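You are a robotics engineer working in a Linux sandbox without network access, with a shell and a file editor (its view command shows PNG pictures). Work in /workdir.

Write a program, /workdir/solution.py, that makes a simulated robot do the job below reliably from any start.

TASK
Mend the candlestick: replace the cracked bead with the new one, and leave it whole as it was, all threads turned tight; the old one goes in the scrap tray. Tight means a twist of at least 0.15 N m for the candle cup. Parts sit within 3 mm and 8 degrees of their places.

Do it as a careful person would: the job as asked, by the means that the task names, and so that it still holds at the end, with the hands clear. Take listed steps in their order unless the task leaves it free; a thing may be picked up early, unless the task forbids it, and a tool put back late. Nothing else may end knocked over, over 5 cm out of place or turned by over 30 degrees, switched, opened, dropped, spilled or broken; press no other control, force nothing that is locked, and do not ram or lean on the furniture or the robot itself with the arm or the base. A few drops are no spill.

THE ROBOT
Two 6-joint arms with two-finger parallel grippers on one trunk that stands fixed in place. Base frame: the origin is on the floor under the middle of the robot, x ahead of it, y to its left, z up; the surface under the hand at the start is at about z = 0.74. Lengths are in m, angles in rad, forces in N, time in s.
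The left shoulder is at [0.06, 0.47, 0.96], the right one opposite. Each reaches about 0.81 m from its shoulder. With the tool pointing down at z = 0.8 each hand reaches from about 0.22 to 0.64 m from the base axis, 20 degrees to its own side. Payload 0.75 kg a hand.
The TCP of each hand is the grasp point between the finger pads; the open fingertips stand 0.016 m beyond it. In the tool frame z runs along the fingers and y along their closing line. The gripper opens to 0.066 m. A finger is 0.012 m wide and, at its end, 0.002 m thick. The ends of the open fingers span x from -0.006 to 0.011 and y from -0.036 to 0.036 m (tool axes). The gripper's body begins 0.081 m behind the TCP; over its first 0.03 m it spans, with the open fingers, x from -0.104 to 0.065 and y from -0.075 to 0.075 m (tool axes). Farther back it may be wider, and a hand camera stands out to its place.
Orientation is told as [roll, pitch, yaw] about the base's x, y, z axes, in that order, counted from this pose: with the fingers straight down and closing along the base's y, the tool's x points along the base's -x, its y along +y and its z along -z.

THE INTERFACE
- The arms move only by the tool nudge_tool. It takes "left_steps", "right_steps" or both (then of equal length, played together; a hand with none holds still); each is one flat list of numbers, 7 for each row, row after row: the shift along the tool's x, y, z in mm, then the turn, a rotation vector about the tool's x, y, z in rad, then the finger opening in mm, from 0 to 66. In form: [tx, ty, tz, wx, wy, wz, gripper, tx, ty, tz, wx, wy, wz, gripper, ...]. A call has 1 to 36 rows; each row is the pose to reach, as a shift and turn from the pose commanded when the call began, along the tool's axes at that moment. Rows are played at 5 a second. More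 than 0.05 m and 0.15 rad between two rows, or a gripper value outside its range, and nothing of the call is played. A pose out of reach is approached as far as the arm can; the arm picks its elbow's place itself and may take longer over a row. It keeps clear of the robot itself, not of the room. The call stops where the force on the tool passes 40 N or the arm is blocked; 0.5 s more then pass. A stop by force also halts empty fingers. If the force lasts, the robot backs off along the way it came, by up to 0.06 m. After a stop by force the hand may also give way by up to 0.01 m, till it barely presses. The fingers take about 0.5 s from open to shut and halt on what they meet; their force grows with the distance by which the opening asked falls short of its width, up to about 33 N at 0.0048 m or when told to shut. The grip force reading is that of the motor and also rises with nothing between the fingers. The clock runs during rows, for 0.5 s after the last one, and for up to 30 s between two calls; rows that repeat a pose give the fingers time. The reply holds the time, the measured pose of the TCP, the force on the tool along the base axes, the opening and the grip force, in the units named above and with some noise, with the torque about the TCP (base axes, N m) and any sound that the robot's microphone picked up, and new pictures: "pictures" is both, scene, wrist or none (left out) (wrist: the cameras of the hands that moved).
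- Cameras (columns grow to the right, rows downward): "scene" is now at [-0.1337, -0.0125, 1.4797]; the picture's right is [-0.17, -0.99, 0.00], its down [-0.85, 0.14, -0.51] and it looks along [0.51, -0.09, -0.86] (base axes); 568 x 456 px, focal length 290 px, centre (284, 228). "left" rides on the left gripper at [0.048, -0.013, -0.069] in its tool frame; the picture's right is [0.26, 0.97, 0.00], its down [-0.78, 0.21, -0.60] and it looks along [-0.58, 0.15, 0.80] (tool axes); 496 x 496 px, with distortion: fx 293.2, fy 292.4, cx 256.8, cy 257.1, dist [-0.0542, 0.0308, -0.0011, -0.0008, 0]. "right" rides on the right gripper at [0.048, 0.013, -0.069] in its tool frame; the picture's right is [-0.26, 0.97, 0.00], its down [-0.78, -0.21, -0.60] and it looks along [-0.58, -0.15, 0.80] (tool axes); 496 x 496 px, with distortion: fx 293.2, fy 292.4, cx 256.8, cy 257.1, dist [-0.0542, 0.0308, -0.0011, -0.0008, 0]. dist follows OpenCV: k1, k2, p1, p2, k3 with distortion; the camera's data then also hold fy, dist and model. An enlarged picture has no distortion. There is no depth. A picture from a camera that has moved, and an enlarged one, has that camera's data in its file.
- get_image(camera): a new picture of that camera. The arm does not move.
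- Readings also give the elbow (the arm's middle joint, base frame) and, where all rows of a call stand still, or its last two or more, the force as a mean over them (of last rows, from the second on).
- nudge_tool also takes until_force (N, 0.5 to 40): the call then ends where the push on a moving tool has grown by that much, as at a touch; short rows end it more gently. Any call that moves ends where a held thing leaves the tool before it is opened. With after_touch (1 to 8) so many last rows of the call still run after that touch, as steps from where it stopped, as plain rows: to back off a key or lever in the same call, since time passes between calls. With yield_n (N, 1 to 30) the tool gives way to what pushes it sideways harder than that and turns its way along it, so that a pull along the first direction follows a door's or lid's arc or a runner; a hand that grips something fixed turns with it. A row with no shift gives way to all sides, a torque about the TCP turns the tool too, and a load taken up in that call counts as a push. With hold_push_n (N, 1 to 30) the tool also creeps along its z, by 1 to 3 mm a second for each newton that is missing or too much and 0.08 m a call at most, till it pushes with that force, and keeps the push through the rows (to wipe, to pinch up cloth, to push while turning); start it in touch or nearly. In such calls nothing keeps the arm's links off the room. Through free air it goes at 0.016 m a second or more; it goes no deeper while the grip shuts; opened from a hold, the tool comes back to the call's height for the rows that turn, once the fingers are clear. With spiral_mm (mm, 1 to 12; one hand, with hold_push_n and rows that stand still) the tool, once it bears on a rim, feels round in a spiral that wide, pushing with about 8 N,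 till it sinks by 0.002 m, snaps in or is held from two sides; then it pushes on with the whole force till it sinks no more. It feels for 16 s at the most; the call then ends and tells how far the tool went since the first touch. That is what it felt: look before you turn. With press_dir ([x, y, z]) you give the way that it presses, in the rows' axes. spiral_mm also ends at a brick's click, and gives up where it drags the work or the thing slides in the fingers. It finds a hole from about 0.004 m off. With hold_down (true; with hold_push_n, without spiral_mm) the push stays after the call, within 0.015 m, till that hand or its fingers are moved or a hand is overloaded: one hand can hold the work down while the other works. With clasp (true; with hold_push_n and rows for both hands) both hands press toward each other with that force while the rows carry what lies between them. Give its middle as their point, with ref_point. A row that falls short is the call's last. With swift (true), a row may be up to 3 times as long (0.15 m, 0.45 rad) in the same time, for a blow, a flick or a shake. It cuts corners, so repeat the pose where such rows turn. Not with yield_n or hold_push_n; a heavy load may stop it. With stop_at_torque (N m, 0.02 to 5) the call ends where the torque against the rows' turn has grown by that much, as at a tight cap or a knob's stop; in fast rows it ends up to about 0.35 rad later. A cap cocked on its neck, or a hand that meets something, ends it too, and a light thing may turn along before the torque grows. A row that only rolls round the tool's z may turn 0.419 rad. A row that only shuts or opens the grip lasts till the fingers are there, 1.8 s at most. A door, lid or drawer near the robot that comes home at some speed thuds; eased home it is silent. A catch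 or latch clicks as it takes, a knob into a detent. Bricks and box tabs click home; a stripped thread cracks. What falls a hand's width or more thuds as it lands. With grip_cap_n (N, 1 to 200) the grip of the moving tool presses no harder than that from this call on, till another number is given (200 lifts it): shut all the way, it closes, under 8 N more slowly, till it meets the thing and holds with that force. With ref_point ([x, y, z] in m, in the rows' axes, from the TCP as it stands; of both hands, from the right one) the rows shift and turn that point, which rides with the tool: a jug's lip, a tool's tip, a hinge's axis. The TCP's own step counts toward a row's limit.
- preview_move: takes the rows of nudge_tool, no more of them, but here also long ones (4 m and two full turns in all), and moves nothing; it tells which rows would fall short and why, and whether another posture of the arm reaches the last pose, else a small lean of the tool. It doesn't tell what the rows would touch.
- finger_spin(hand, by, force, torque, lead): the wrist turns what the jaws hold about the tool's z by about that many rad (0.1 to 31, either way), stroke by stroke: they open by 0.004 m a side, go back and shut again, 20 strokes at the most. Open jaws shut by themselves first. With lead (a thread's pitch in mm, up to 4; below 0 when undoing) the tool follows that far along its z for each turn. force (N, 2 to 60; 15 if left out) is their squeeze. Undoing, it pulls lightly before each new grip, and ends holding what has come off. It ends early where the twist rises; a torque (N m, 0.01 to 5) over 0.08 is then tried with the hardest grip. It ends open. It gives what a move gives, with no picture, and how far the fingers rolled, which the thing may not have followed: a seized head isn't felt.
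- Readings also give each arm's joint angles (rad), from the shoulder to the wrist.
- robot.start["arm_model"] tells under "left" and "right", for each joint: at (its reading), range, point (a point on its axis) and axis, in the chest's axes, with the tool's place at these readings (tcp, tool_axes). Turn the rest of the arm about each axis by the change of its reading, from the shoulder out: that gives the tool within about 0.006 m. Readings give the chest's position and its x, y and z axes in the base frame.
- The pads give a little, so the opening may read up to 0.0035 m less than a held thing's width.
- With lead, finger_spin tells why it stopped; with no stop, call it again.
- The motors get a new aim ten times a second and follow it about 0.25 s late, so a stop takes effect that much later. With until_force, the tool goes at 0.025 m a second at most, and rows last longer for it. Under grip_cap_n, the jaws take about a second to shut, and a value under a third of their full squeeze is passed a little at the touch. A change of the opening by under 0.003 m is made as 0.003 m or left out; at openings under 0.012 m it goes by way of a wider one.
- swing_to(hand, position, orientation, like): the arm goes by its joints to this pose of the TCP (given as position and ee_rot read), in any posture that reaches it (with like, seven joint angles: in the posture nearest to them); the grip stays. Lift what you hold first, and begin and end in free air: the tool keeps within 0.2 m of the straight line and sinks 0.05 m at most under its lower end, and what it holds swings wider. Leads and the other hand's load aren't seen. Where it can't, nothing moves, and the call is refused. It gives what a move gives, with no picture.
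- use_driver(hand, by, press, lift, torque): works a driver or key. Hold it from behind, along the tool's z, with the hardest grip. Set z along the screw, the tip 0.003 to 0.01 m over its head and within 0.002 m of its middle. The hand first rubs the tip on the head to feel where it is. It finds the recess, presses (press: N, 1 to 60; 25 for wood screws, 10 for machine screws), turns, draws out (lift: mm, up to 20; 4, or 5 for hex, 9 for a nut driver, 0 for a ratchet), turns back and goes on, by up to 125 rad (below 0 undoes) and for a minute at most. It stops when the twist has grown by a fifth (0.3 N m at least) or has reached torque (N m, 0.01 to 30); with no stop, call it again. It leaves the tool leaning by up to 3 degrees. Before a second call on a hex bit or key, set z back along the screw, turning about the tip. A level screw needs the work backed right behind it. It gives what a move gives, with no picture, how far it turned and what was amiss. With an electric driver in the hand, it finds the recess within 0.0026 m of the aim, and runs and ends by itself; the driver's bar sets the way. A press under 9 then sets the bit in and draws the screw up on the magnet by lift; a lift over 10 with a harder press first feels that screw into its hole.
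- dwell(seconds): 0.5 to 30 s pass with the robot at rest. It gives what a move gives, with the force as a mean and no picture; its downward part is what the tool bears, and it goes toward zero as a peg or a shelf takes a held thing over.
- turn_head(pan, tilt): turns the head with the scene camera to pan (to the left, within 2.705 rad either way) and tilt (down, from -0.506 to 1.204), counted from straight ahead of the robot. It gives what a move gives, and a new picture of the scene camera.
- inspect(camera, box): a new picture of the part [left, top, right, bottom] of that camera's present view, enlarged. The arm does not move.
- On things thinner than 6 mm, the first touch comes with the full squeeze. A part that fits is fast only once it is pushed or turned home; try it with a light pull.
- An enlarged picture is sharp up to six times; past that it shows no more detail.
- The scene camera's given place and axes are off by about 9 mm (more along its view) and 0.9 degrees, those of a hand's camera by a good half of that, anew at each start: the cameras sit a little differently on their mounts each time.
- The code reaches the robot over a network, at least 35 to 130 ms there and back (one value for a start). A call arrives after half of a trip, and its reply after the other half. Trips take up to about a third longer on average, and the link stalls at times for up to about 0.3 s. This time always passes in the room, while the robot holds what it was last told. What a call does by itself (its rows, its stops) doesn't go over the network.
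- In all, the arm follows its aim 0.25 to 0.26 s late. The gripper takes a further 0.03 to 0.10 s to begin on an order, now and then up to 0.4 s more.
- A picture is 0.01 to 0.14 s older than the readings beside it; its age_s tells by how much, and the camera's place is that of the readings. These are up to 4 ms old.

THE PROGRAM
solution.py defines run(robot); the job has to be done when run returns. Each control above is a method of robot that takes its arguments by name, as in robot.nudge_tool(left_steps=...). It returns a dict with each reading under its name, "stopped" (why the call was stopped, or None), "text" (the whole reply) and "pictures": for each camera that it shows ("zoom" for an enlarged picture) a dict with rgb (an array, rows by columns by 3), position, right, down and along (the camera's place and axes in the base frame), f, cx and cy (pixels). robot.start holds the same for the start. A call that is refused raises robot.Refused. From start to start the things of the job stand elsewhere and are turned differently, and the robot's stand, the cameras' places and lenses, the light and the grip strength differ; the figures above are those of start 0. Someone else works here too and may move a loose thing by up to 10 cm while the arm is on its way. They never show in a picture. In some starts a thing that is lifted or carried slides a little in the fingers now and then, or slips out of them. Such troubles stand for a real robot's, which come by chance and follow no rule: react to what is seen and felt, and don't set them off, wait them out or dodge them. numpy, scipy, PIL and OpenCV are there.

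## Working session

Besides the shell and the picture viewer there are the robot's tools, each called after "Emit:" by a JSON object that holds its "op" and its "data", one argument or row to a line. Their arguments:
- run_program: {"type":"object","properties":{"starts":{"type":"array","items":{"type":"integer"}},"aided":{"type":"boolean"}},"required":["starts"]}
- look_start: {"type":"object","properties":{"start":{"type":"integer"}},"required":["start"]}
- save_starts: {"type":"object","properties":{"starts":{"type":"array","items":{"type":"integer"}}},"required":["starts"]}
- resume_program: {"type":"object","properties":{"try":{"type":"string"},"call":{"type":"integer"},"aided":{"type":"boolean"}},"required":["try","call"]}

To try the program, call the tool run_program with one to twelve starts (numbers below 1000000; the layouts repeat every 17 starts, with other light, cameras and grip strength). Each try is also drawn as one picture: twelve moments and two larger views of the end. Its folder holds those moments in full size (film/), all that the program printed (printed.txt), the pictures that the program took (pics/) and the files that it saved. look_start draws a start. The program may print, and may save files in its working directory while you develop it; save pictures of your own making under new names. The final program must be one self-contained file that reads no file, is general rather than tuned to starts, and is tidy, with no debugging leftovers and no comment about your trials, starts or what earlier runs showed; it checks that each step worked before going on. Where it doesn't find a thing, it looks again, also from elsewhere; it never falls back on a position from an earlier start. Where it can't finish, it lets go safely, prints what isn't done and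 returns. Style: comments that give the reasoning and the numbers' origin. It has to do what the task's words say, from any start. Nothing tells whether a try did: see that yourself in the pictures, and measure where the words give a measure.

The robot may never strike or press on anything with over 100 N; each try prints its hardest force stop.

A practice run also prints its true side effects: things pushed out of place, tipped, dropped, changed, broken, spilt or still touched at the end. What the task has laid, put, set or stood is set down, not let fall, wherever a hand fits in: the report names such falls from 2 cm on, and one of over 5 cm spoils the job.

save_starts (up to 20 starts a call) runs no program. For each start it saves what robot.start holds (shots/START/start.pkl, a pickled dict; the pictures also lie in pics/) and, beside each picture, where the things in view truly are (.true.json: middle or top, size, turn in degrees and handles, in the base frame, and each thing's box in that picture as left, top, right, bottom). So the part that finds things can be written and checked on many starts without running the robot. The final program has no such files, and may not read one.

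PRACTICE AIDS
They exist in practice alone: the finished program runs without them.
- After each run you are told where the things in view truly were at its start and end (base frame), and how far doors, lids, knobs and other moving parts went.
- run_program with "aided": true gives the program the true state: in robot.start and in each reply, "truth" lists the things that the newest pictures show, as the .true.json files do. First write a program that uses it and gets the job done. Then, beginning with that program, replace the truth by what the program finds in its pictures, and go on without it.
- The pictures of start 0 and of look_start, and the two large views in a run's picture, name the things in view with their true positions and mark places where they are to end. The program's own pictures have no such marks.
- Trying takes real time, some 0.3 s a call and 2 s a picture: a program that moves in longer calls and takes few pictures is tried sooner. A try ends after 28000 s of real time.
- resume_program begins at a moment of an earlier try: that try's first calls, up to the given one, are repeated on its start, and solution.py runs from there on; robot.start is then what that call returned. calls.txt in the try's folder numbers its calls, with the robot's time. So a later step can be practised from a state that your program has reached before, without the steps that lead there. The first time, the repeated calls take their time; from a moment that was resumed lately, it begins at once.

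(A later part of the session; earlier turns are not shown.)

View /workdir/m.png

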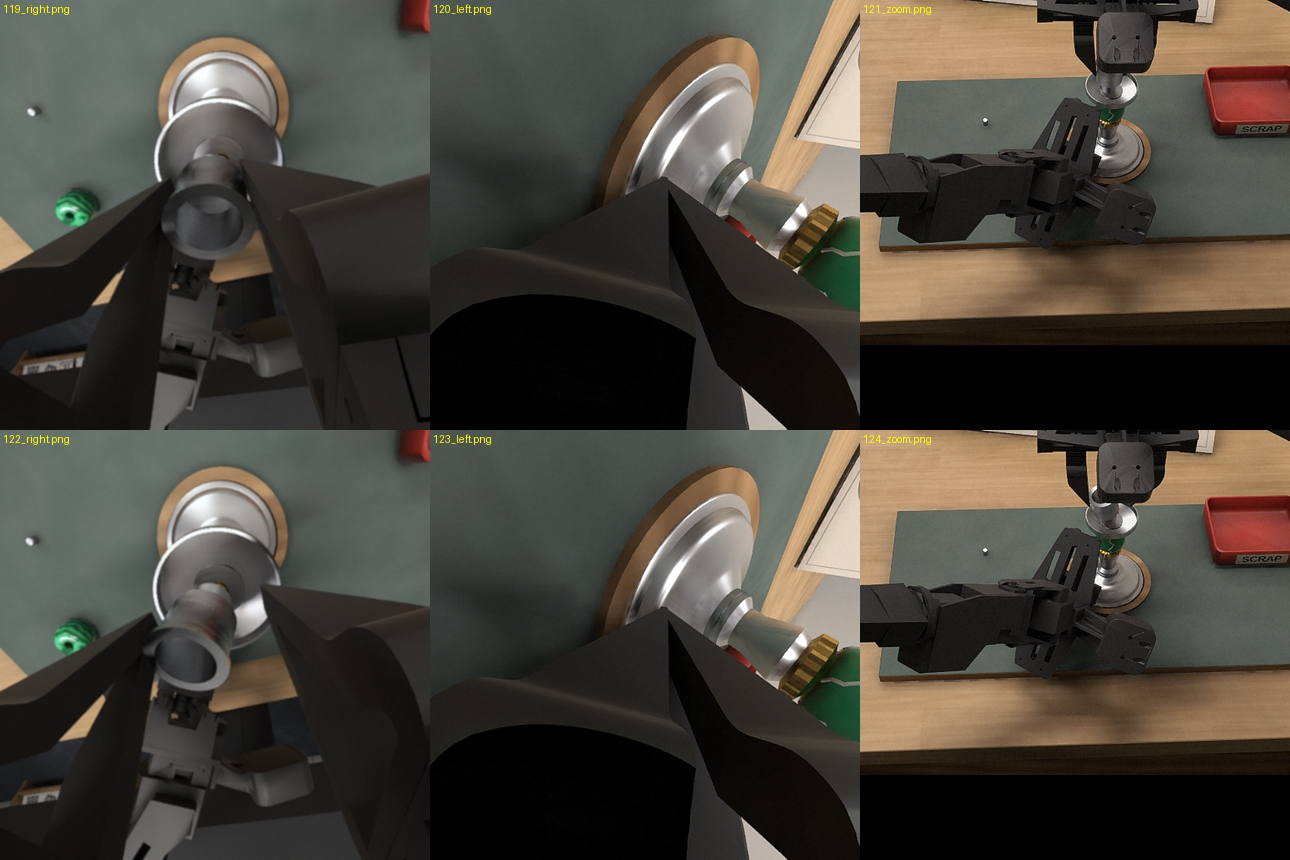

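```bash
cd /workdir; ls; wc -l src/*.py; cat mk.sh; cat ed.py
```

```text
__pycache__
an1.py
an10.py
an11.py
an12.py
an13.py
an14.py
an15.py
an16.py
an17.py
an18.py
an19.py
an2.py
an20.py
an21.py
an22.py
an23.py
an24.py
an25.py
an26.py
an27.py
an28.py
an29.py
an3.py
an30.py
an31.py
an32.py
an33.py
an34.py
an4.py
an5.py
an50.py
an6.py
an7.py
an8.py
an9.py
d1.txt
d2.txt
dev_arm.py
dry.py
ed.py
ev.sh
faces.pkl
final_a.py
final_b.py
kin.py
lib0.py
m.png
m1.png
mk.sh
mont.py
none.py
off.py
pics
plot.py
reg.pkl
rep.sh
runs
seq.py
sh.py
shots
solution.py
src
src_v4
src_v5
src_v6
src_v7
src_v8
src_v9
start0
t.py
t2.py
t3.py
t4.py
t5.py
t6.py
t7.py
t8.py
vis0.py
x1.py
x2.py
x3.py
x4.py
x40.py
x41.py
x42.py
x43.py
x44.py
x45.py
x5.py
x50.py
x51.py
x52.py
x6.py
x7.py
x8.py
x9.py
xa.py
xb.py
xc.py
xs.py
   145 src/a_base.py
   191 src/b_view.py
    91 src/c_calib.py
   270 src/d_hand.py
   162 src/dev.py
   213 src/e_parts.py
    61 src/f_scene.py
   370 src/g_bench.py
   674 src/h_job.py
    10 src/i_run.py
  2187 total
#!/bin/bash
# dev build: core + dev helpers + the given experiment (+ checkpoint file)
cd /workdir; cat src/[a-z]_*.py src/dev.py > solution.py
if [ -n "$2" ]; then echo "BLOB='$(cat $2)'" >> solution.py; fi
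cat $1 >> solution.py; python3 -m py_compile solution.py
def sub(path, old, new, cnt=1):
    path='/workdir/src/'+path; s=open(path).read(); assert old in s, (path, old); open(path,'w').write(s.replace(old,new,cnt) if cnt else s.replace(old,new))
def between(path, a, b, new):
    path='/workdir/src/'+path; s=open(path).read(); i=s.index(a); k=s.index(b,i) if b else len(s); open(path,'w').write(s[:i]+new+s[k:])
A,B,C,D,E,F,G,H,I,DEV='a_base.py b_view.py c_calib.py d_hand.py e_parts.py f_scene.py g_bench.py h_job.py i_run.py dev.py'.split()
```

```bash
cd /workdir; cat src/h_job.py
```

```text
PITCH = 0.001           # of the cup's thread, which is five turns long
CUP_FREE = 0.106        # the cup's underside when it rests on top of its thread
CUP_GRIP = 0.032        # the TCP above that underside while the cup is turned
CARRY_FORCE, SPIN_FORCE, FULL_FORCE = 15, 20, 200
DRAG = 0.07             # N m: a cup that runs free reads less
TIGHT = 0.18            # N m: the 0.15 that is asked for, and the noise of the reading
PLENTY = 0.35           # N m: over twice that, so any more would only strain the thread


class Job:
    """The steps of the repair."""

    def __init__(self, robot):
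        self.link, self.bench = Link(robot), Bench()
        self.right, self.left = Hand(self.link, "right"), Hand(self.link, "left")
        self.busy = None        # the hand that is over the board
        self.way_back = []      # for the hand that holds the foot
        self.lean = self.sweep = self.pace = 0.0        # of the strokes that turn the cup
        self.looks = self.misses = 0
        self.tight = False

    # Looking about

    def overview(self):
        """An enlarged picture of the board from the head camera, or None. The hands have to be aside."""
        bench = self.bench
        view = self.link.picture("scene")
        board = board_in(view) if bench.board is None else bench.board
        if board is None:
            return None
        self.link.balance("scene", view, board)
        corners = view.project(apply(board, [[x, y, 0] for x in (-0.2, 0.2) for y in (-0.33, 0.33)]))
        view = self.link.picture("scene", np.clip([corners.min(0), corners.max(0)], 0, view.rgb.shape[1::-1]).ravel())
        board = fit_board(view, board, free=bench.board is None)
        if board is None:
            return None
        if bench.board is None:
            bench.board = board
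        return view

    def survey(self):
        """Find board, tray and new bead. The board's pose as seen here is the frame for all that follows."""
        bench = self.bench
        for hand in (self.left, self.right):
            hand.swing(hand.aside)
            hand.grip(48)
        for pan, tilt_down in ((-0.05, 0.85), (-0.3, 0.95), (0.3, 0.95), (0.0, 0.65)):
            self.link.call("turn_head", pan=pan, tilt=tilt_down)
            view = self.overview()
            if view is not None:
                bench.tray = tray_in(view, bench.board[:3, 3], 0.33)
                if bench.tray is not None:
                    break
        else:
            raise Trouble("the board with the scrap tray isn't to be seen")
        bench.foot = upright(bench.board[:3, 3])
        for part in bench.parts:
            part.pose = upright(bench.on_axis(part.seat))
        bench.new_bead.lose(bench.board[:3, 3])
        self.note(bench.new_bead, bench.spot(view, bench.new_bead, bench.board[:3, 3], 0.33, [UPRIGHT]))

    def note(self, part, pose):
        """Record where a part was seen resting, if it was."""
        if pose is not None:
            part.pose = pose
            part.place = TRAY if self.bench.tray_floor().across(part.middle()) < 0 else LOOSE
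        return pose is not None

    def look(self, hand):
        """A picture from the hand. Loose parts that someone has moved are followed as far as it shows them."""
        bench, view = self.bench, hand.look(self.bench.board)
        if hand.part is not None:
            hand.part.pose = hand.pose() @ hand.held
        for part in bench.parts:
            part.seen = False
            if part.place in (LOOSE, TRAY) and view.shows(part.middle(), 100):
                steep = unit(view.pose[:3, 3] - part.middle())[2] > 0.4     # a flat view doesn't tell near from far
                part.seen = any(self.note(part, bench.spot(view, part, part.middle(), radius, [part.pose[:3, :3]]))
                                for radius in ((0.008, 0.11) if steep else (0.008,)))
        return view

    def use(self, hand):
        """Only one hand works over the board at a time; the other waits aside."""
        if self.busy not in (None, hand):
            self.withdraw(self.busy)
        self.busy = hand

    def withdraw(self, hand):
        for _ in range(3):
            with contextlib.suppress(Setback):
                return self.bench.travel(hand, hand.aside)
            self.recover(hand)
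        raise Trouble(f"the {hand.side} hand doesn't get out of the way")

    def view_of(self, hand, point, twist, lean, height):
        """A picture of the point from the nearest free pose at this height, or None if there is none."""
        yaw = hand.heading(point) + twist
        for back in np.arange(0.06, 0.4, 0.02):
            goal = tool_pose(np.r_[point[:2], BOARD_TOP + height] - back * turn(yaw * UP)[:, 0], yaw, lean)
            if hand.strain(goal) < 0.3 and self.bench.crowding(goal, hand.opening) == 0:
                self.use(hand)
                with contextlib.suppress(Setback):
                    self.bench.travel(hand, goal)
                    return hand.look(self.bench.board)
                self.recover(hand)
                break
        return None

    def sides(self):
        """Three twists to look from, each time in another order: a view that misleads isn't taken again and again."""
        self.looks += 1
        return np.roll([0.0, 0.8, -0.8], 1 - self.looks)

    def calibrate(self, hand):
        """Look at the ring from several sides, until the hand's true pose is known."""
        seen = 0
        for twist, lean, height in ((0, 0, 0.24), (0.7, 0, 0.21), (-0.7, 0, 0.21), (0, 0.3, 0.19),
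                                    (0.35, 0.15, 0.27), (-0.35, 0.3, 0.23), (1.0, 0.3, 0.2), (-1.0, 0.15, 0.25)):
            view = self.view_of(hand, self.bench.foot[:3, 3], twist, lean, height)
            seen += view is not None and view.sees_board
            if seen >= 4 and hand.fingers_seen:
                return
        raise Trouble(f"the {hand.side} hand's camera doesn't make out the board and its fingers")

    def search(self, part):
        """Look for a lost part: where it was, with the head camera, then along the board with the hands."""
        bench, last = self.bench, part.last

        def found(view, point, radius):
            if view is None:
                return False
            if bench.is_next_for_rod(part) and view.shows(bench.on_axis(part.seat), -20):
                pose = bench.see_on_rod(view, part, [part.seat] + [0.104, CUP_FREE] * (part is bench.cup))
                if pose is not None:
                    part.place, part.pose, part.doubtful = ROD, pose, False
                    return True
            self.note(part, bench.spot(view, part, point, radius, part.attitudes))
            part.doubtful |= part.place != LOST and tilt(part.pose) > 0
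            return part.place != LOST

        if found(self.view_of(self.busy or self.right, last, self.sides()[0], 0.0, 0.17), last, 0.15):
            return
        self.use(None)
        if found(self.overview(), bench.board[:3, 3], 0.4):
            return
        for hand, y in ((self.right, -0.1), (self.right, -0.25), (self.left, 0.05), (self.left, 0.2)):
            for x, twist in ((-0.1, 0.8), (0.1, -0.8)):
                point = apply(bench.board, [x, y, 0])
                if found(self.view_of(hand, point, twist, 0.0, 0.2), point, 0.2):
                    return
        if not part.mirages:
            raise Trouble(f"the {part.name} isn't to be found")
        part.mirages = []
        raise Setback("it is nowhere else, so it may be where it seemed to be after all")

    def examine(self, part):
        """Look closely how a part rests, till two pictures agree on its place, and which of its ends is up."""
        bench = self.bench
        hands = sorted((self.right, self.left), key=lambda hand: np.linalg.norm(hand.chain.shoulder - part.middle()))
        for hand, twist in itertools.product(hands, self.sides()):
            before = part.middle()
            view = self.view_of(hand, before, twist, 0.0, 0.15)
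            if view is not None and view.shows(before, -40):
                close = hand.enlarge(view, before, 0.08)
                if not self.note(part, bench.spot(close, part, before, 0.03, part.attitudes)):
                    self.note(part, bench.spot(view, part, before, 0.11, part.attitudes))   # it may have rolled on
                elif np.linalg.norm(part.middle() - before) < 0.005:
                    break
        else:
            part.place = LOST
            part.mirages.append(part.middle())
            raise Setback("it isn't where it seemed to be")
        if part in (bench.pan, bench.collar, bench.new_bead) and abs(part.pose[2, 2]) > 0.7:
            part.tell_ends_apart(close, hand.enlarge(view, part.middle(), 1.5 * part.shape.radius))
        part.doubtful, part.mirages = False, []

    # Moving one part

    def bring(self, part, place):
        """Get a part to its place, whatever happens to it on the way."""
        setbacks = 0
        while part.place != place or (part.doubtful and place != ROD) or (part.fallen and place == TRAY):
            try:
                if part.place == LOST:
                    self.search(part)
                elif part.place == HELD:
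                    self.put(self.busy, part, place)
                elif part.doubtful:
                    self.examine(part)
                else:
                    grasp = self.plan(part, place)
                    if grasp is not None:
                        self.pick(*grasp, part)
                    elif part.place == place:       # it has fallen into a corner of the tray, where it belongs
                        return
                    else:
                        raise Trouble(f"no hand gets at the {part.name}")
            except Setback as setback:
                setbacks += 1
                self.recover(self.busy)
                if setbacks >= 15:
                    raise Trouble(f"the {part.name} doesn't get {place}: {setback}")

    def recover(self, hand):
        """After a setback: see whether the hand still holds its part, and get it into free air."""
        if hand is None:
            return
        part = hand.part
        if part is not None and not self.holds(hand, part):
            part.lose((hand.pose() @ hand.held)[:3, 3])
            part.doubtful, part.fallen, hand.part = True, True, None
            hand.opening = part.opening
        now = hand.pose()
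        near_rod = np.linalg.norm((now[:3, 3] - self.bench.foot[:3, 3])[:2]) < 0.03
        with contextlib.suppress(Setback):
            hand.grip(hand.opening)
            for lift in np.arange(BOARD_TOP + (0.16 if near_rod else 0.07) - now[2, 3], 0.002, -0.005):
                if hand.route(hand.line([shifted(now, lift * UP)], 0.01)) is not None:
                    hand.move(shifted(now, lift * UP), stride=0.006, free=False)
                    break

    def holds(self, hand, part):
        """The pads give by up to 3.5 mm; a part that is taken askew is a little wider."""
        return part.width - 0.005 < hand.gap() < part.width + 0.005

    def plan(self, part, place):
        """The hand, grasp and pose that get the part to its place with the least ado; None if no hand gets at it.

        A part that lies or stands on its head may be taken from below, for the other hand.
        """
        bench, slope, best = self.bench, tilt(part.pose), (np.inf, None)
        leans = (0.0, 0.1, 0.2, 0.3, 0.4, 0.5, 0.6, 0.75, -0.15, -0.3, -0.45, -0.6, -0.75)
        angles = [side * slope + lean for lean in leans for side in ((1, -1) if 0 < slope < np.pi else (1,))]
        # a shallow grip, just past its waist, is for where something low is in the fingertips' way
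        for depth, (hand, bias), angle in itertools.product(
                (part.depth, 0.004), ((self.right, 0.0), (self.left, 0.3)),
                sorted(angles, key=lambda angle: STEEPEST < abs(wrapped(angle)) < FROM_BELOW)):
            held, cost = part.grasp(angle, depth), bias + 3 * (depth < part.depth)
            more, tool = bench.stance(hand, part, held, part.pose, best[0] - cost)
            if tool is not None:
                # a grasp that has failed twice gives way to others
                failures = sum(np.less(apart(tool, vain), (0.02, 0.3)).all() for vain in part.vain_grasps)
                more += 2 * max(failures - 1, 0)
                if self.is_for_other_hand(part, held):
                    more += 7 + 4 * max(0.0, 2.1 - abs(wrapped(angle)))
                else:
                    more += bench.next_stop(hand, part, held, place, best[0] - cost - more)[0]
                if cost + more < best[0]:
                    best = (cost + more, (hand, held, tool))
        return best[1]

    def is_for_other_hand(self, part, held):
        """Whether a part is held from below, and has to be turned over. In the tray, any way up will do."""
        return np.pi - tilt(held) > FROM_BELOW and part is not self.bench.old_bead

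    def sight(self, hand, part, needed=True):
        """Look at a part between or below the fingers. Returns how far it is from where it was thought to be."""
        before = part.middle()
        view = self.look(hand)
        if part.place == ROD:
            self.bench.see_foot(view)
            height = part.pose[2, 3] - BOARD_TOP
            pose = self.bench.see_on_rod(view, part, [height, height - 0.002, height + 0.002])
            part.seen = pose is not None
            if part.seen:
                part.pose = pose
        if needed and not part.seen:
            part.lose(before)
            raise Setback("it isn't where it was")
        if np.linalg.norm(part.middle() - before) > 0.006:
            raise Setback("it has been moved")
        return part.middle() - before

    def pick(self, hand, held, tool, part):
        bench = self.bench
        part.picks += 1
        if part.picks > 25:
            raise Trouble(f"the {part.name} has been taken up too often in vain")
        part.vain_grasps.append(tool)
        self.use(hand)
        hand.opening = part.opening
        rise = bench.rise(part, part.pose) * UP
        bench.travel(hand, shifted(tool, rise))
        tool = shifted(tool, self.sight(hand, part))
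        hand.settle(shifted(tool, rise), 0.0015, 0.004)
        hand.settle(tool, 0.0008, 0.001, stride=0.008)
        # down here the hand's shadow may hide it; then the fingers' gap has to tell
        tool = shifted(tool, self.sight(hand, part, needed=False))
        across, up, _ = hand.miss(tool)
        if across > 0.0015 or abs(up) > 0.0015:
            hand.settle(tool, 0.0008, 0.001)
        self.close_on(hand, part, tool @ held)
        if not self.holds(hand, part):
            raise Setback("the fingers have missed it")
        part.vain_grasps = []
        part.doubtful = part is bench.new_bead and abs(part.pose[2, 2]) < 0.7   # which end is up shows once it stands
        hand.move(shifted(hand.pose(), rise), stride=0.005, free=False)

    def close_on(self, hand, part, pose):
< truncated lines 302-366 >
... STAND_OFF, stride=0.01)
            bench.keep_off(self.busy)
            self.withdraw(empty)
            bench.other_hand = []
        if self.busy is giver:
            raise Setback("the other hand has missed it")

    def see_offered(self, hand, part, pose, doubt):
        """The pose of a part that the other hand holds out, and that is within doubt of this pose."""
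        view = hand.look(self.bench.board)
        sighting = Sighting(view, view.pose, part.shape)
        starts = [sighting.slide(pose @ upright(along * UP), pose[:3, :2].T, doubt)[1]
                  for along in (0, -doubt / 2, doubt / 2)]
        spread = [0.002, 0.002, doubt / 2, 6 * doubt, 6 * doubt]
        merit, pose = max((sighting.refine(start, spread) for start in starts), key=lambda fit: fit[0])
        if merit < 0.9 * REAL:      # a finger hides some of it
            raise Setback("the other hand doesn't see it")
        return pose

    def let_go(self, hand, part, goal):
        """Open the fingers, and rise to see that the part stands at its goal."""
        part.pose, hand.part = shifted(goal, (hand.pose() @ hand.held - goal)[:3, 3] * [1, 1, 0]), None
        hand.grip(part.opening)
        hand.move(shifted(hand.pose(), self.bench.rise(part, goal) * UP), stride=0.01)
        if not part.doubtful:
            self.sight(hand, part)

    def set_down(self, hand, part, goal):
        bench = self.bench
        bench.travel(hand, shifted(goal, bench.rise(part, goal) * UP) @ inverse(hand.held))
        view = self.see_held(hand)
        if bench.tray_floor().across(goal[:3, 3]) < 0:
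            tray = tray_in(view, bench.tray[:3, 3], 0.11)
            if tray is not None and apart(tray, bench.tray)[0] > 0.015:
                bench.tray = tray
                raise Setback("the tray has been moved")
        if min(block.across(goal[:3, 3]) for block in bench.blocks()) < part.shape.radius + 0.008:
            raise Setback("something has been put on its spot")
        hand.settle(shifted(goal, 0.005 * UP) @ inverse(hand.held), 0.002, 0.0015, stride=0.008)
        self.see_held(hand)
        # the soft arm ends a small way down about 1.5 mm short
        hand.move(shifted(goal, -0.0015 * UP) @ inverse(hand.held), stride=0.002, free=False)
        self.note(part, goal)
        part.fallen, part.doubtful = False, part.doubtful or tilt(goal) > 0.1
        self.let_go(hand, part, goal)

    def thread(self, hand, part, goal):
        """Lower a part over the rod. Its chamfered hole catches the rod's tip from 2.5 mm off."""
        bench = self.bench
        seat = CUP_FREE if part is bench.cup else part.seat

        def tool(height):
            return frame(goal[:3, :3], bench.on_axis(height)) @ inverse(hand.held)

        bench.travel(hand, tool(ROD_TIP + 0.012))
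        bench.see_foot(self.see_held(hand))
        hand.settle(tool(ROD_TIP + 0.004), 0.0005, 0.0015, stride=0.004)
        # the soft arm may end a way down 4 mm short; a part that is caught on the tip stays farther up
        for height, stride, slack in ((max(seat - 0.001, ROD_TIP - 0.01), 0.002, 0.006), (seat - 0.0015, 0.004, 0.004)):
            hand.move(tool(height), stride=stride, free=False)
            self.see_held(hand)
            pose = hand.pose() @ hand.held
            off = pose[:3, 3] - bench.on_axis(max(height, seat))
            if off[2] > slack or np.hypot(off[0], off[1]) > 0.003 or tilt(pose) > 0.15:
                self.misses += 1
                part.doubtful |= self.misses % 2 == 0       # then it is stood down and taken anew
                raise Setback("it doesn't go down over the rod")
        part.place, part.doubtful = ROD, False
        self.let_go(hand, part, upright(bench.on_axis(seat)))

    # The cup's thread

    def at_foot(self, work, newtons):
        """Have the right hand work on the cup while the left steadies the foot. Returns whether it got done."""
        try:
            self.steady_foot(newtons)
            return work()
        except (Setback, self.link.robot.Refused):
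            if self.busy is self.right:
                self.right.opening = self.bench.cup.opening
            self.recover(self.busy)
            return False
        finally:
            self.release_foot()

    def steady_foot(self, newtons):
        """Press the shut left fingertips on the foot's dome: loose, the foot would turn at 0.12 N m."""
        bench, hand = self.bench, self.left
        self.use(hand)

        def tips_at(radius, height, twist, roll):
            # far over and on its side, the gripper leaves the cup free for the other hand
            yaw = hand.heading(bench.foot[:3, 3]) + twist
            slant = tool_pose(bench.on_axis(height) - radius * turn(yaw * UP)[:, 0], yaw, 0.85)
            return slant @ turned(roll * UP) @ upright([-PAD_MIDDLE, 0, -FINGERTIP])

        def way_in(twist, roll):
            return [tips_at(*place, twist, roll) for place in ((0.09, 0.12), (0.06, 0.06), (0.034, 0.02))]

        def cost(twist, roll):
            poses = way_in(twist, roll)
            return max(hand.strain(pose) for pose in poses) + max(bench.crowding(pose, 0) for pose in poses) \
                + 0.1 * abs(twist - 0.7) + 0.1 * (twist * roll < 0)

        side = min(itertools.product((0.3, 0.5, 0.7, 0.9, -0.3, -0.5, -0.7, -0.9), (np.pi / 2, -np.pi / 2)),
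                   key=lambda side: cost(*side))
        if cost(*side) == np.inf:
            raise Trouble("the left hand doesn't get at the foot")
        hand.opening = 0
        bench.travel(hand, way_in(*side)[0])
        self.way_back = way_in(*side)[1::-1]
        hand.move(way_in(*side)[1])
        bench.see_foot(hand.look(bench.board))
        hand.settle(way_in(*side)[2], 0.001, 0.002)
        bench.see_foot(hand.look(bench.board))
        # the dome is 13 mm high there, as the fingertips feel it
        hand.move(tips_at(0.034, 0.009, *side), stride=0.002, free=False)
        hand.press(tips_at(0.034, 0.009, *side), newtons)
        self.busy = None
        bench.keep_off(hand)

    def release_foot(self):
        if self.way_back:
            self.use(self.left)
            self.bench.other_hand, way, self.way_back = [], self.way_back, []
            try:
                self.left.move(*way, stride=0.01, free=False)
            except Setback:
                self.recover(self.left)
        self.left.opening = 48

    def plan_strokes(self):
        """The lean, and the turn to either side, that give the longest strokes round the cup.

        Where the arm doesn't reach the cup from straight above, it leans and sweeps a cone.
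        """
        hand, options = self.right, []
        for lean in (0.0, 0.1, 0.2, 0.3, 0.4):
            sweep = 0.0
            while sweep < 2.35 and all(hand.strain(self.at_cup(height, side * (sweep + 0.2), lean)) < 0.8
                                       for side in (-1, 1) for height in (0.102, 0.14)):
                sweep += 0.2
            options.append((sweep - 2 * lean, lean, sweep))
        _, self.lean, self.sweep = max(options)
        self.pace = 0.13 if self.lean else 0.33     # with no lean, only the wrist rolls
        if self.sweep < 0.3:
            raise Trouble("the right hand doesn't get round the cup")

    def at_cup(self, height, twist, lean=None):
        point = self.bench.on_axis(height + CUP_GRIP)
        return tool_pose(point, self.right.heading(point) + twist, self.lean if lean is None else lean)

    def cup_height(self):
        return self.bench.cup.pose[2, 3] - BOARD_TOP

    def reach_round_cup(self, way):
        """Bring the open right fingers over the cup, looking at it from the strokes' ends."""
        bench, hand = self.bench, self.right
        self.use(hand)
        hand.opening = bench.cup.opening
        self.plan_strokes()
        bench.travel(hand, self.at_cup(0.14, 0.0))
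        for side in (1, 0, -1):
            hand.move(self.at_cup(0.14, side * way * self.sweep), pace=self.pace)
            self.sight(hand, bench.cup)

    def grip_cup(self, twist, force):
        hand, cup = self.right, self.bench.cup
        if hand.pose()[2, 3] > BOARD_TOP + 0.12 + CUP_GRIP:
            hand.settle(self.at_cup(0.14, twist), 0.0015, 0.004, pace=self.pace)
        hand.settle(self.at_cup(self.cup_height(), twist), 0.0013, 0.002, pace=self.pace)
        hand.grip(0, force)
        if not self.holds(hand, cup):
            raise Setback("the fingers have missed the cup")

    def lower_cup(self, angle):
        """Reckon how far the cup has come down for a clockwise turn by this angle; its thread ends both ways."""
        cup = self.bench.cup
        height = np.clip(self.cup_height() - PITCH * angle / (2 * np.pi), cup.seat - 0.001, CUP_FREE)
        cup.pose = upright(self.bench.on_axis(height))

    def undo_cup(self, turns, force):
        """Undo the cup stroke by stroke. The hand follows the thread's lead, and bears down a little."""
        hand = self.right
        for _ in range(int(np.ceil(turns * np.pi / self.sweep))):
            self.grip_cup(-self.sweep, force)
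            self.lower_cup(-2 * self.sweep)
            hand.move(self.at_cup(self.cup_height() - 0.0005, self.sweep), pace=self.pace, free=False)
            hand.grip(self.bench.cup.opening)

    def leave_cup(self):
        """Rise from the cup, and see how high it stands."""
        hand = self.right
        hand.move(self.at_cup(0.14, hand.twist(hand.pose())), stride=0.01)
        self.sight(hand, self.bench.cup)

    def unscrew(self):
        """Turn the cup till it stands on top of its thread, where it rises no more."""
        self.reach_round_cup(1)
        for _ in range(3):
            before = self.cup_height()
            self.undo_cup(0.2, FULL_FORCE)
            # spare turns do no harm, and the pressed foot makes the height uncertain by one pitch
            self.undo_cup((CUP_FREE - self.cup_height()) / PITCH + 1.5, SPIN_FORCE)
            self.leave_cup()
            # heights are seen to about 0.3 mm
            if self.cup_height() > CUP_FREE - (0.0004 if self.cup_height() > before + 0.0004 else 0.0012):
                return True
        return False

    def wind_up(self, twist):
        """One clockwise stroke from this twist on. Returns its angle, and the most that the cup has taken (N m).

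        The twist is felt after each step. Against a drag, the steps are small, and the stroke ends
        after 14 of them (0.35 rad): fingers that slip farther than that begin to walk off the cup.
        """
        hand = self.right
        self.grip_cup(twist, FULL_FORCE)
        goal = self.at_cup(self.cup_height() - PITCH * (twist + self.sweep) / (2 * np.pi) - 0.0005, -self.sweep)
        route = hand.route(hand.line([goal], 0.02, 0.025))
        if route is None:
            raise Setback("the right hand doesn't get round the cup")
        aims, gap = list(map(hand.command_for, route[1:], hand.ways(route))), hand.gap()
        stride = 16 if self.cup_height() > self.bench.cup.seat + 0.0005 else 5      # longer far above its seat
        row, drags, torques = 0, 0, []
        while row < len(aims) and drags < 14 and hand.gap() > gap - 0.0007:
            hand.play([aims[row]])
            torques.append(hand.torque())
            if torques[-1] > PLENTY:
                break
            drags += max(torques[-3:]) > DRAG
            row += 1 if len(torques) < 3 or max(torques[-3:]) > DRAG else stride
        angle = twist - hand.twist(hand.pose())
        self.lower_cup(angle)
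        hand.grip(self.bench.cup.opening)
        return angle, np.convolve(torques, [0.5, 0.5]).max()

    def tighten(self):
        """Turn the cup down till it is tight, and see that it has come to its seat.

        Over its last 2 rad the cup rubs on the pan, and that can feel as hard as the seat. So it is
        turned on for ten firm strokes, 3.5 rad in all. At the seat the fingers slip, at about 0.3 N m.
        """
        self.reach_round_cup(-1)
        wound, most, dragging, firm = 0.0, 0.0, 0, 0
        while firm < 10 and dragging < 30 and wound < 8 * 2 * np.pi:
            angle, most = self.wind_up(min(self.sweep, 0.3) if most > DRAG else self.sweep)
            wound, dragging, firm = wound + max(angle, 0.1), dragging + (most > DRAG), firm + (most > TIGHT)
        self.leave_cup()
        return firm == 10 and self.cup_height() < self.bench.cup.seat + 0.0005

    # The whole job

    def mend(self):
        bench, cup = self.bench, self.bench.cup
        self.survey()
        self.calibrate(self.right)
        self.calibrate(self.left)
        bench.new_bead.doubtful = True
        self.bring(bench.new_bead, LOOSE)       # nothing is taken apart before the new bead has been seen closely
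        for newtons in (8, 8, 11, 11, 14):
            if cup.place == LOST:
                self.search(cup)
            if cup.place != ROD or self.at_foot(self.unscrew, newtons):
                break
        else:
            raise Trouble("the cup doesn't come off its thread")
        for part in (cup, bench.pan, bench.collar):
            self.bring(part, LOOSE)
        self.bring(bench.old_bead, TRAY)
        for part in (bench.new_bead, bench.collar, bench.pan):
            self.bring(part, ROD)
        for newtons in (8, 8, 11, 11, 14):
            self.bring(cup, ROD)
            self.tight = self.at_foot(self.tighten, newtons)
            if self.tight:
                break
        else:
            raise Trouble("the cup doesn't get tight")
        self.bring(bench.old_bead, TRAY)
        self.use(None)

    def unload(self, hand):
        """Lay what the hand holds on a free spot of the board, any way up."""
        self.recover(hand)
        if hand is not None and hand.part is not None:
            tool = self.bench.next_stop(hand, hand.part, hand.held, LOOSE)[2]
            if tool is not None:
                self.set_down(hand, hand.part, tool @ hand.held)

    def feel_down(self, hand):
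        """The last resort for a part that is still held: go straight down till something is touched, and open."""
        if hand is not None and hand.part is not None:
            with contextlib.suppress(Setback):
                hand.play([shifted(hand.aim, (BOARD_TOP - 0.01 - hand.aim[2, 3]) * UP)], until_force=6)
            hand.grip(hand.part.opening)
            self.recover(hand)

    def give_up(self):
        """Put down what is held, and take the hands away, as far as that can be done."""
        for step in (self.unload, self.unload, self.feel_down, lambda _: self.release_foot(), lambda _: self.use(None)):
            with contextlib.suppress(Trouble, Setback, self.link.robot.Refused):
                step(self.busy)

    def left_undone(self):
        bench = self.bench
        undone = [f"the {part.name} isn't {place}" for part, place in zip(bench.parts, (ROD, ROD, ROD, TRAY, ROD))
                  if part.place != place]
        return undone + ["the cup isn't turned tight"] * (not self.tight)
```

```bash
cd /workdir; sed -n 300,368p src/h_job.py; cat src/i_run.py
```

```text
    def close_on(self, hand, part, pose):
        """Shut the fingers on a part at this pose. They draw it into their middle."""
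        hand.part, part.place, hand.held = part, HELD, inverse(hand.pose()) @ pose
        hand.grip(0, CARRY_FORCE)
        hand.held = inverse(hand.pose()) @ pose
        hand.held[1, 3] -= part.shape.middle(hand.held)[1]

    def see_held(self, hand):
        """Look how the part sits in the fingers now: it may have slid between the pads, or been knocked askew."""
        part, view = hand.part, self.look(hand)
        if not self.holds(hand, part):
            raise Setback("it has slipped out")
        sighting, best = Sighting(view, view.mount, part.shape), (REAL, hand.held)
        for swivel in (0.0, 0.15, -0.15, 0.3, -0.3, 0.5, -0.5, 0.75, -0.75):
            pose = part.shape.posed(turn([0, swivel, 0]) @ hand.held[:3, :3], part.shape.middle(hand.held))
            _, pose = sighting.slide(pose, np.eye(3)[[0, 2]], 0.01)
            merit, pose = sighting.refine(pose, [0.002, 0.001, 0.002] + ([0.03, 0.06] if swivel else [0.002] * 2))
            # a part seldom swivels, and the fit's own scatter is 0.07 rad: only a much better fit counts
            if not swivel or apart(pose, hand.held)[1] > 0.1:
                best = max(best, (merit - 0.25 * bool(swivel), pose), key=lambda fit: fit[0])
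        part.doubtful |= apart(best[1], hand.held)[1] > 0.2
        hand.held = best[1]
        return view

    def put(self, hand, part, place):
        self.see_held(hand)
        if self.is_for_other_hand(part, hand.held):
            if not part.may_stay_inverted():
                return self.hand_over(hand, part)
            hand.held = part.shape.posed(hand.held[:3, :3] @ INVERTED, part.shape.middle(hand.held))
        _, stop, tool = self.bench.next_stop(hand, part, hand.held, place)
        if tool is None:
            raise Trouble(f"there is no room to put the {part.name} down")
        (self.thread if stop == ROD else self.set_down)(hand, part, tool @ hand.held)

    def hand_over(self, giver, part):
        """Pass a part that is held from below to the other hand, which takes it from its top."""
        bench, taker = self.bench, self.left if giver is self.right else self.right
        part.flips += 1
        poses = bench.meeting(giver, taker, part)
        if poses is None:
            raise Trouble(f"the {part.name} doesn't get the right way up")
        held = inverse(poses[1]) @ poses[0] @ giver.held
        bench.travel(giver, poses[0])
        self.see_held(giver)
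        pose = giver.pose() @ giver.held
        bench.keep_off(giver)
        try:
            taker.opening = part.opening
            bench.travel(taker, pose @ inverse(held) @ STAND_OFF)
            # so far from their usual postures the arms disagree by up to a centimetre: the taker's own eye decides
            for distance, doubt in ((0.03, 0.016), (0.018, 0.004), (0.0, 0.003), (0.0, 0.003)):
                pose = self.see_offered(taker, part, pose, doubt)
                goal = pose @ inverse(held) @ upright([0, 0, -distance])
                if apply(goal, gripper_points(part.opening))[:, 2].min() < BOARD_TOP + 0.01:
                    raise Setback("it is held out too low")
                taker.settle(goal, 0.001, 0.001, stride=0.006)
            self.close_on(taker, part, pose)
            if self.holds(taker, part):
                self.busy, part.doubtful = taker, True
        finally:
            empty = taker if self.busy is giver else giver
            empty.part = None
            with contextlib.suppress(Setback):
                empty.grip(part.opening)
                empty.move(empty.pose() @ STAND_OFF, stride=0.01)
            bench.keep_off(self.busy)
            self.withdraw(empty)


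def run(robot):
    job = Job(robot)
    try:
        job.mend()
        print("The candlestick is mended, and the cracked bead lies in the scrap tray.")
    except (Trouble, Setback, robot.Refused) as reason:
        job.give_up()
        print(f"Stopped, because {reason}. Not done: {'; '.join(job.left_undone()) or 'the last check'}.")
```

```bash
cd /workdir; cat src/d_hand.py; cat src/a_base.py | head -60
```

```text
class Trouble(Exception):
    """The job can't go on."""


class Setback(Exception):
    """A step went wrong, and may be tried anew."""


class Link:
    """The robot, with its newest readings."""

    def __init__(self, robot):
        self.robot, self.now = robot, robot.start
        self.hands = []
        self.gains = {}     # for each camera, the factors on red, green and blue that undo its colour cast

    def call(self, control, **arguments):
        reply = getattr(self.robot, control)(**arguments)
        if "right_position" in reply:
            self.now = reply
        return reply

    def picture(self, camera, box=None):
        if box is None:
            view = View(self.call("get_image", camera=camera)["pictures"][camera])
        else:
            view = View(self.call("inspect", camera=camera, box=[int(b) for b in box])["pictures"]["zoom"])
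        view.tint(self.gains.get(camera, np.ones(3)))
        return view

    def balance(self, camera, view, board):
        """Learn a camera's colour cast from the first picture of the board, whose hue is known."""
        if camera not in self.gains:
            grid = np.stack(np.meshgrid(*[np.linspace(-half, half, 30) for half in BOARD_HALF], [0.0]), -1)
            colours = view.colours(view.project(apply(board, grid[:, :, 0]))).reshape(-1, 3)
            colours = colours[colours.mean(1) > 45]     # neither outside the picture nor on the black fingers
            if len(colours) > 150:
                self.gains[camera] = BOARD_HUE / np.median(colours / colours.mean(1)[:, None], 0)
                view.tint(self.gains[camera])


class Hand:
    """Moves one hand to true poses, in spite of its soft and sticking joints.

    A joint rests anywhere within a band around its sagged command: it moves only once the command
    leads by the band's half width. So each row is worked out in joint space, with that lead added
    in the direction each joint has to go. Middle and width of each band are learnt on the way.
    """
    SAG = np.array([0, 0.003, 0.003, 0, 0, 0])                          # rad per N m of weight
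    HALF_BAND = np.array([0.003, 0.014, 0.006, 0.002, 0.002, 0.002])    # rad, measured in slow sweeps
    SCATTER = np.array([0.0015, 0.003, 0.004, 0.002, 0.003, 0.002])     # rad, where a joint comes to rest
    STIFFNESS = np.array([43, 265, 227, 10.4, 37, 8])                   # N m per rad, from lag against torque

    def __init__(self, link, side):
        self.link, self.side = link, side
        link.hands.append(self)
        self.chain = Chain(link.robot.start, side)
        self.calibration = Calibration(self.chain)
        self.aim = self.reading()       # the pose last commanded, in the robot's own terms
        self.aim_is_known = False       # not at the start, nor after a stop
        self.opening = min(66.0, 1000 * self.gap())
        self.band = np.c_[np.zeros(6), self.HALF_BAND]
        self.band_cov = np.array([np.diag([(1.5 * s) ** 2, (0.25 * h) ** 2])
                                  for s, h in zip(self.SCATTER, self.HALF_BAND)])
        self.fingers_seen = 0
        self.part = self.held = None    # what it holds, and that part's pose in tool axes
        self.aside = tool_pose([0.30, 0.40 if side == "left" else -0.40, 1.0], 0.0)

    def value(self, name):
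        return self.link.now[f"{self.side}_{name}"]

    def gap(self):
        return self.value("finger_gap")

    def torque(self):
        """The twist (N m) of a clockwise roll, less the 0.03 N m that the wrist's own friction takes."""
        return -np.dot(self.value("wrist_torque"), self.reading()[:3, 2]) - 0.03

    def reading(self):
        return frame(Rotation.from_euler("xyz", self.value("ee_rot")).as_matrix() @ TOOL_DOWN, self.value("position"))

    def joints(self):
        """Joint angles; worked back from the pose, which is read more finely than they are."""
        coarse = np.array(self.value("joint angles"))[self.chain.used]
        fine = self.chain.joints(self.reading(), coarse)
        return coarse if fine is None else fine

    def pose(self):
        return self.calibration.tool(self.joints())

    def heading(self, point):
        """The direction from the shoulder to this point: at that yaw the wrist's roll is in its middle."""
        return np.arctan2(*(point - self.chain.shoulder)[1::-1])

    def twist(self, T):
        """How far a pose is turned about the vertical from its heading."""
        return wrapped(np.arctan2(-T[0, 1], T[1, 1]) - self.heading(T[:3, 3]))

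    def room(self, q):
        """Radians to spare before a joint's stop, a stretched elbow or a straight wrist, where the arm fails."""
        return min(q[2] - 0.25, q[4] - 0.15, (q - self.chain.range[:, 0]).min(), (self.chain.range[:, 1] - q).min())

    def posture(self, T):
        """The joint readings for this true pose with the wrist bent its usual way, or None."""
        chain, q = self.chain, self.chain.at.copy()
        q[0] += chain.axes[0, 2] * (self.heading(T[:3, 3]) - self.heading(chain.tool[:3, 3]))
        q[5] += chain.axes[5, 2] * (self.twist(T) - self.twist(chain.tool))
        q = self.calibration.joints(T, q)
        if q is not None and q[4] < 0:
            q = self.calibration.joints(T, q * [1, 1, 1, 1, -1, 1] + [0, 0, 0, np.pi, 0, np.pi])
        return None if q is None or self.room(wrapped(q)) < 0.1 else wrapped(q)

    def strain(self, T):
        """0 for a pose that the arm takes with ease, up to 1 at its limits, and infinite beyond."""
        q = self.posture(T)
        # with the elbow bent by under 0.8 rad, the hand comes to rest up to 10 mm off
        return np.inf if q is None else max(0.0, (0.5 - self.room(q)) / 0.4, (1.0 - q[2]) / 0.65) ** 2

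    def command_for(self, q, lead):
        """The pose to command so that the joints rest at q; lead runs from -1 to 1 across each band."""
        return self.chain.pose(q - self.SAG * self.chain.weight(q) - self.band[:, 0] + lead * self.band[:, 1])

    def play(self, aims, **options):
        """Send commanded poses as rows: 36 in a call, and under 0.05 m and 0.15 rad (swift: 0.45) apart."""
        poses = [self.aim]
        for aim in aims:
            last = poses[-1]
            distance, angle = apart(last, aim)
            count = int(max(distance / 0.045, angle / (0.42 if options.get("swift") else 0.14))) + 1
            poses += [between(last, aim, (k + 1) / count, 0.0) for k in range(count)]
        for first in range(1, len(poses), 36):
            batch, rows = poses[first:first + 36], []
            for aim in batch:
                step = inverse(self.aim) @ aim
                rows += [*(1000 * step[:3, 3]), *turn_of(step[:3, :3]), self.opening]
            reply = self.link.call("nudge_tool", **{f"{self.side}_steps": [float(v) for v in rows]}, **options)
            self.aim = batch[-1]
            distance, angle = apart(self.aim, self.reading())
            # a row that falls short ends the call as well, and only the reply's text tells of it
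            if reply["stopped"] or "out of reach" in reply["text"] or distance > 0.05 or angle > 0.2:
                for hand in self.link.hands if reply["stopped"] else [self]:    # a stop slackens both arms
                    hand.aim, hand.aim_is_known = hand.command_for(hand.joints(), 0), False
                raise Setback(f"the {self.side} arm stopped short ({reply['stopped'] or 'out of reach'})")

    def swing(self, goal):
        """A move in free air. As it names its goal outright, the command is known after it."""
        rpy = Rotation.from_matrix(goal[:3, :3] @ TOOL_DOWN.T).as_euler("xyz")
        self.link.call("swing_to", hand=self.side, position=[float(v) for v in goal[:3, 3]],
                       orientation=[float(v) for v in rpy])
        self.aim, self.aim_is_known = goal, True

    def line(self, goals, stride, pace=0.12):
        """Poses, row by row, on straight lines through these goals. The wrist rolls through its middle."""
        poses = [self.pose()]
        for goal in goals:
            start = poses[-1]
            spin = self.twist(goal) - self.twist(start) + self.heading(goal[:3, 3]) - self.heading(start[:3, 3])
            spin *= goal[2, 2] < -0.8
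            distance, angle = apart(start, between(start, goal, 0.1, spin))
            rows = int(np.ceil(10 * max(distance / stride, angle / pace, 0.001)))
            poses += [between(start, goal, (row + 1) / rows, spin) for row in range(rows)]
        return poses[1:]

    def route(self, poses):
        """Joint readings from here along these poses, or None if the arm can't follow them."""
        route = [self.joints()]
        least = min(0.0, self.room(route[0]) - 0.05)
        for pose in poses:
            q = self.calibration.joints(pose, route[-1])
            if q is None or self.room(q) < least or np.abs(q - route[-1]).max() > 0.4:
                return None
            route.append(q)
        return np.array(route)

    def arcs(self, goals):
        """Joint readings, row by row, that go evenly from goal to goal; None if one is out of reach.

        Between two good postures, this way comes near no stop and no straight wrist.
        """
        route = [self.joints()]
        for goal in goals:
            q = self.posture(goal)
            if q is None:
                return None
            distance, angle = apart(self.chain.pose(route[-1]), self.chain.pose(q))
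            rows = int(np.ceil(max(distance / 0.022, angle / 0.12, np.abs(q - route[-1]).max() / 0.12)))
            route += list(np.linspace(route[-1], q, rows + 1)[1:])
        return np.array(route + route[-1:])

    def move(self, *goals, stride=0.02, pace=0.12, free=True):
        """Go in straight lines through these true poses, by stride (m) and pace (rad) a row."""
        route = self.route(self.line(goals, stride, pace))
        if route is None:
            raise Setback(f"the {self.side} arm can't reach its goal")
        self.follow(route, swift=pace > 0.14, free=free)

    def ways(self, route):
        """For each step along these joint readings, the way that each joint has last gone."""
        ways, way, mark = [], np.zeros(6), route[0]
        for q in route[1:]:
            moves = np.abs(q - mark) > 0.0006       # a joint with less to go is left where it sticks
            way, mark = np.where(moves, np.sign(q - mark), way), np.where(moves, q, mark)
            ways.append(way)
        return ways

    def follow(self, route, swift=False, free=True):
        """Go along these joint readings. With free, nothing is touched, so the miss teaches the bands."""
        ways = self.ways(route)
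        # first take up the bands, and at the end go back toward their middles, where the arm stays put
        aims = [self.command_for(route[0], 0.7 * ways[0]), *map(self.command_for, route[1:], ways)]
        self.play(aims + [aims[-1], self.command_for(route[-1], 0.3 * ways[-1])], swift=swift)
        if free:
            self.learn_bands(self.joints() - route[-1], ways[-1], np.abs(route[-1] - route[0])[:5].max())

    def learn_bands(self, miss, way, travel):
        for j in range(6):
            cov = self.band_cov[j] + np.diag([0.03 + 2 * travel ** 2, 0.002]) * self.SCATTER[j] ** 2
            if way[j]:
                seen = np.array([1.0, -way[j]])
                gain = cov @ seen / (seen @ cov @ seen + self.SCATTER[j] ** 2)
                self.band[j] += gain * np.clip(miss[j], -4 * self.SCATTER[j], 4 * self.SCATTER[j])
                cov = cov - np.outer(gain, seen @ cov)
            self.band_cov[j] = cov
        self.band = np.clip(self.band, -0.025, 0.025)       # nearly twice the widest band: more is no friction

    def miss(self, goal):
        """Sideways and upward distance (m) and angle (rad) from the goal."""
        now = self.pose()
        off = now[:3, 3] - goal[:3, 3]
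        return np.hypot(off[0], off[1]), off[2], apart(now, goal)[1]

    def settle(self, goal, sideways, upright, stride=0.01, pace=0.12):
        """Move and correct until the hand rests about this near the goal; the demand eases as tries go by."""
        for tries in range(8):
            self.move(goal, stride=stride, pace=pace)
            across, up, angle = self.miss(goal)
            if max(across / sideways, abs(up) / upright, angle / 0.01) < 1 + 0.15 * tries:
                return

    def press(self, goal, newtons):
        """Bear down with about this force on something that keeps the hand just short of the goal."""
        q = self.calibration.joints(goal, self.joints())
        give = self.chain.jacobian(q)[1].T @ np.r_[-newtons * UP, np.zeros(3)] / self.STIFFNESS
        aim = self.command_for(q + give, np.sign(give) * [0, 1, 1, 0, 1, 0])
        self.play([between(self.aim, aim, share, 0.0) for share in (0.25, 0.5, 0.75, 1, 1)])

    def grip(self, opening, force=None):
        """Set the opening (mm); with force (N), the squeeze is held to that."""
        self.opening = opening
        self.play([self.aim] * 2, **({} if force is None else {"grip_cap_n": force}))

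    def look(self, board):
        """A picture from this hand's camera, with its true pose and its true seat on the hand."""
        view = self.link.picture(self.side)
        self.link.balance(self.side, view, board)
        nominal = inverse(self.reading()) @ view.given
        if self.fingers_seen < 2 and self.part is None and self.gap() > 0.03:
            self.fingers_seen += self.calibration.see_fingers(view, nominal, self.gap())
        view.sees_board = self.calibration.see_board(view, nominal, self.joints(), board)
        view.mount = self.calibration.mount(nominal)
        return view

    def enlarge(self, view, point, half):
        """A new picture of what lies within half of this point, from where the hand took that view."""
        middle, pixels = view.project(point), half * view.focal[0] / np.linalg.norm(point - view.pose[:3, 3])
        close = self.link.picture(self.side, np.clip([middle - pixels, middle + pixels], 0, len(view.rgb)).ravel())
        close.pose = view.pose @ inverse(view.given) @ close.given
        return close
"""Mend the candlestick: its cracked bead goes into the scrap tray, and the new one takes its place.

The parts are stacked on a rod and held by the candle cup, which screws onto the rod's tip. So the
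cup is undone while the left hand steadies the foot; cup, drip pan and upper collar are parked on
the board; the beads are exchanged; and all goes back in the reverse order, the cup turned tight.

A part has to meet the rod within 2.5 mm, and the arms' readings are off by more than that. So each
picture of the repair board serves to calibrate the hand that took it, and the parts are found by
fitting their known outlines to the pictures. Each step is checked by eye or by the fingers' gap.
A part that has slipped out or been moved is sought, set upright and taken anew.

Poses are 4 x 4 matrices in the base frame. Lengths are in m and angles in rad, unless noted.
"""
import contextlib
import functools
import itertools

import cv2
import numpy as np
from scipy.linalg import block_diag
from scipy.spatial.transform import Rotation

UP = np.array([0.0, 0.0, 1.0])
TOOL_DOWN = np.diag([-1.0, 1.0, -1.0])      # tool axes at roll = pitch = yaw = 0


def unit(v):
    return np.asarray(v, float) / np.linalg.norm(v)


def turn(vector):
    """Rotation matrix of a rotation vector."""
    return cv2.Rodrigues(np.asarray(vector, float))[0]


def turn_of(matrix):
    """Rotation vector of a rotation matrix."""
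    return Rotation.from_matrix(matrix).as_rotvec()


def frame(R, p):
    T = np.eye(4)
    T[:3, :3], T[:3, 3] = R, p
    return T


def upright(point):
    return frame(np.eye(3), point)


def turned(vector):
    return frame(turn(vector), np.zeros(3))


def tilt(T):
    """The angle between a pose's z axis and the vertical."""
    return np.arccos(np.clip(T[2, 2], -1, 1))


def inverse(T):
```

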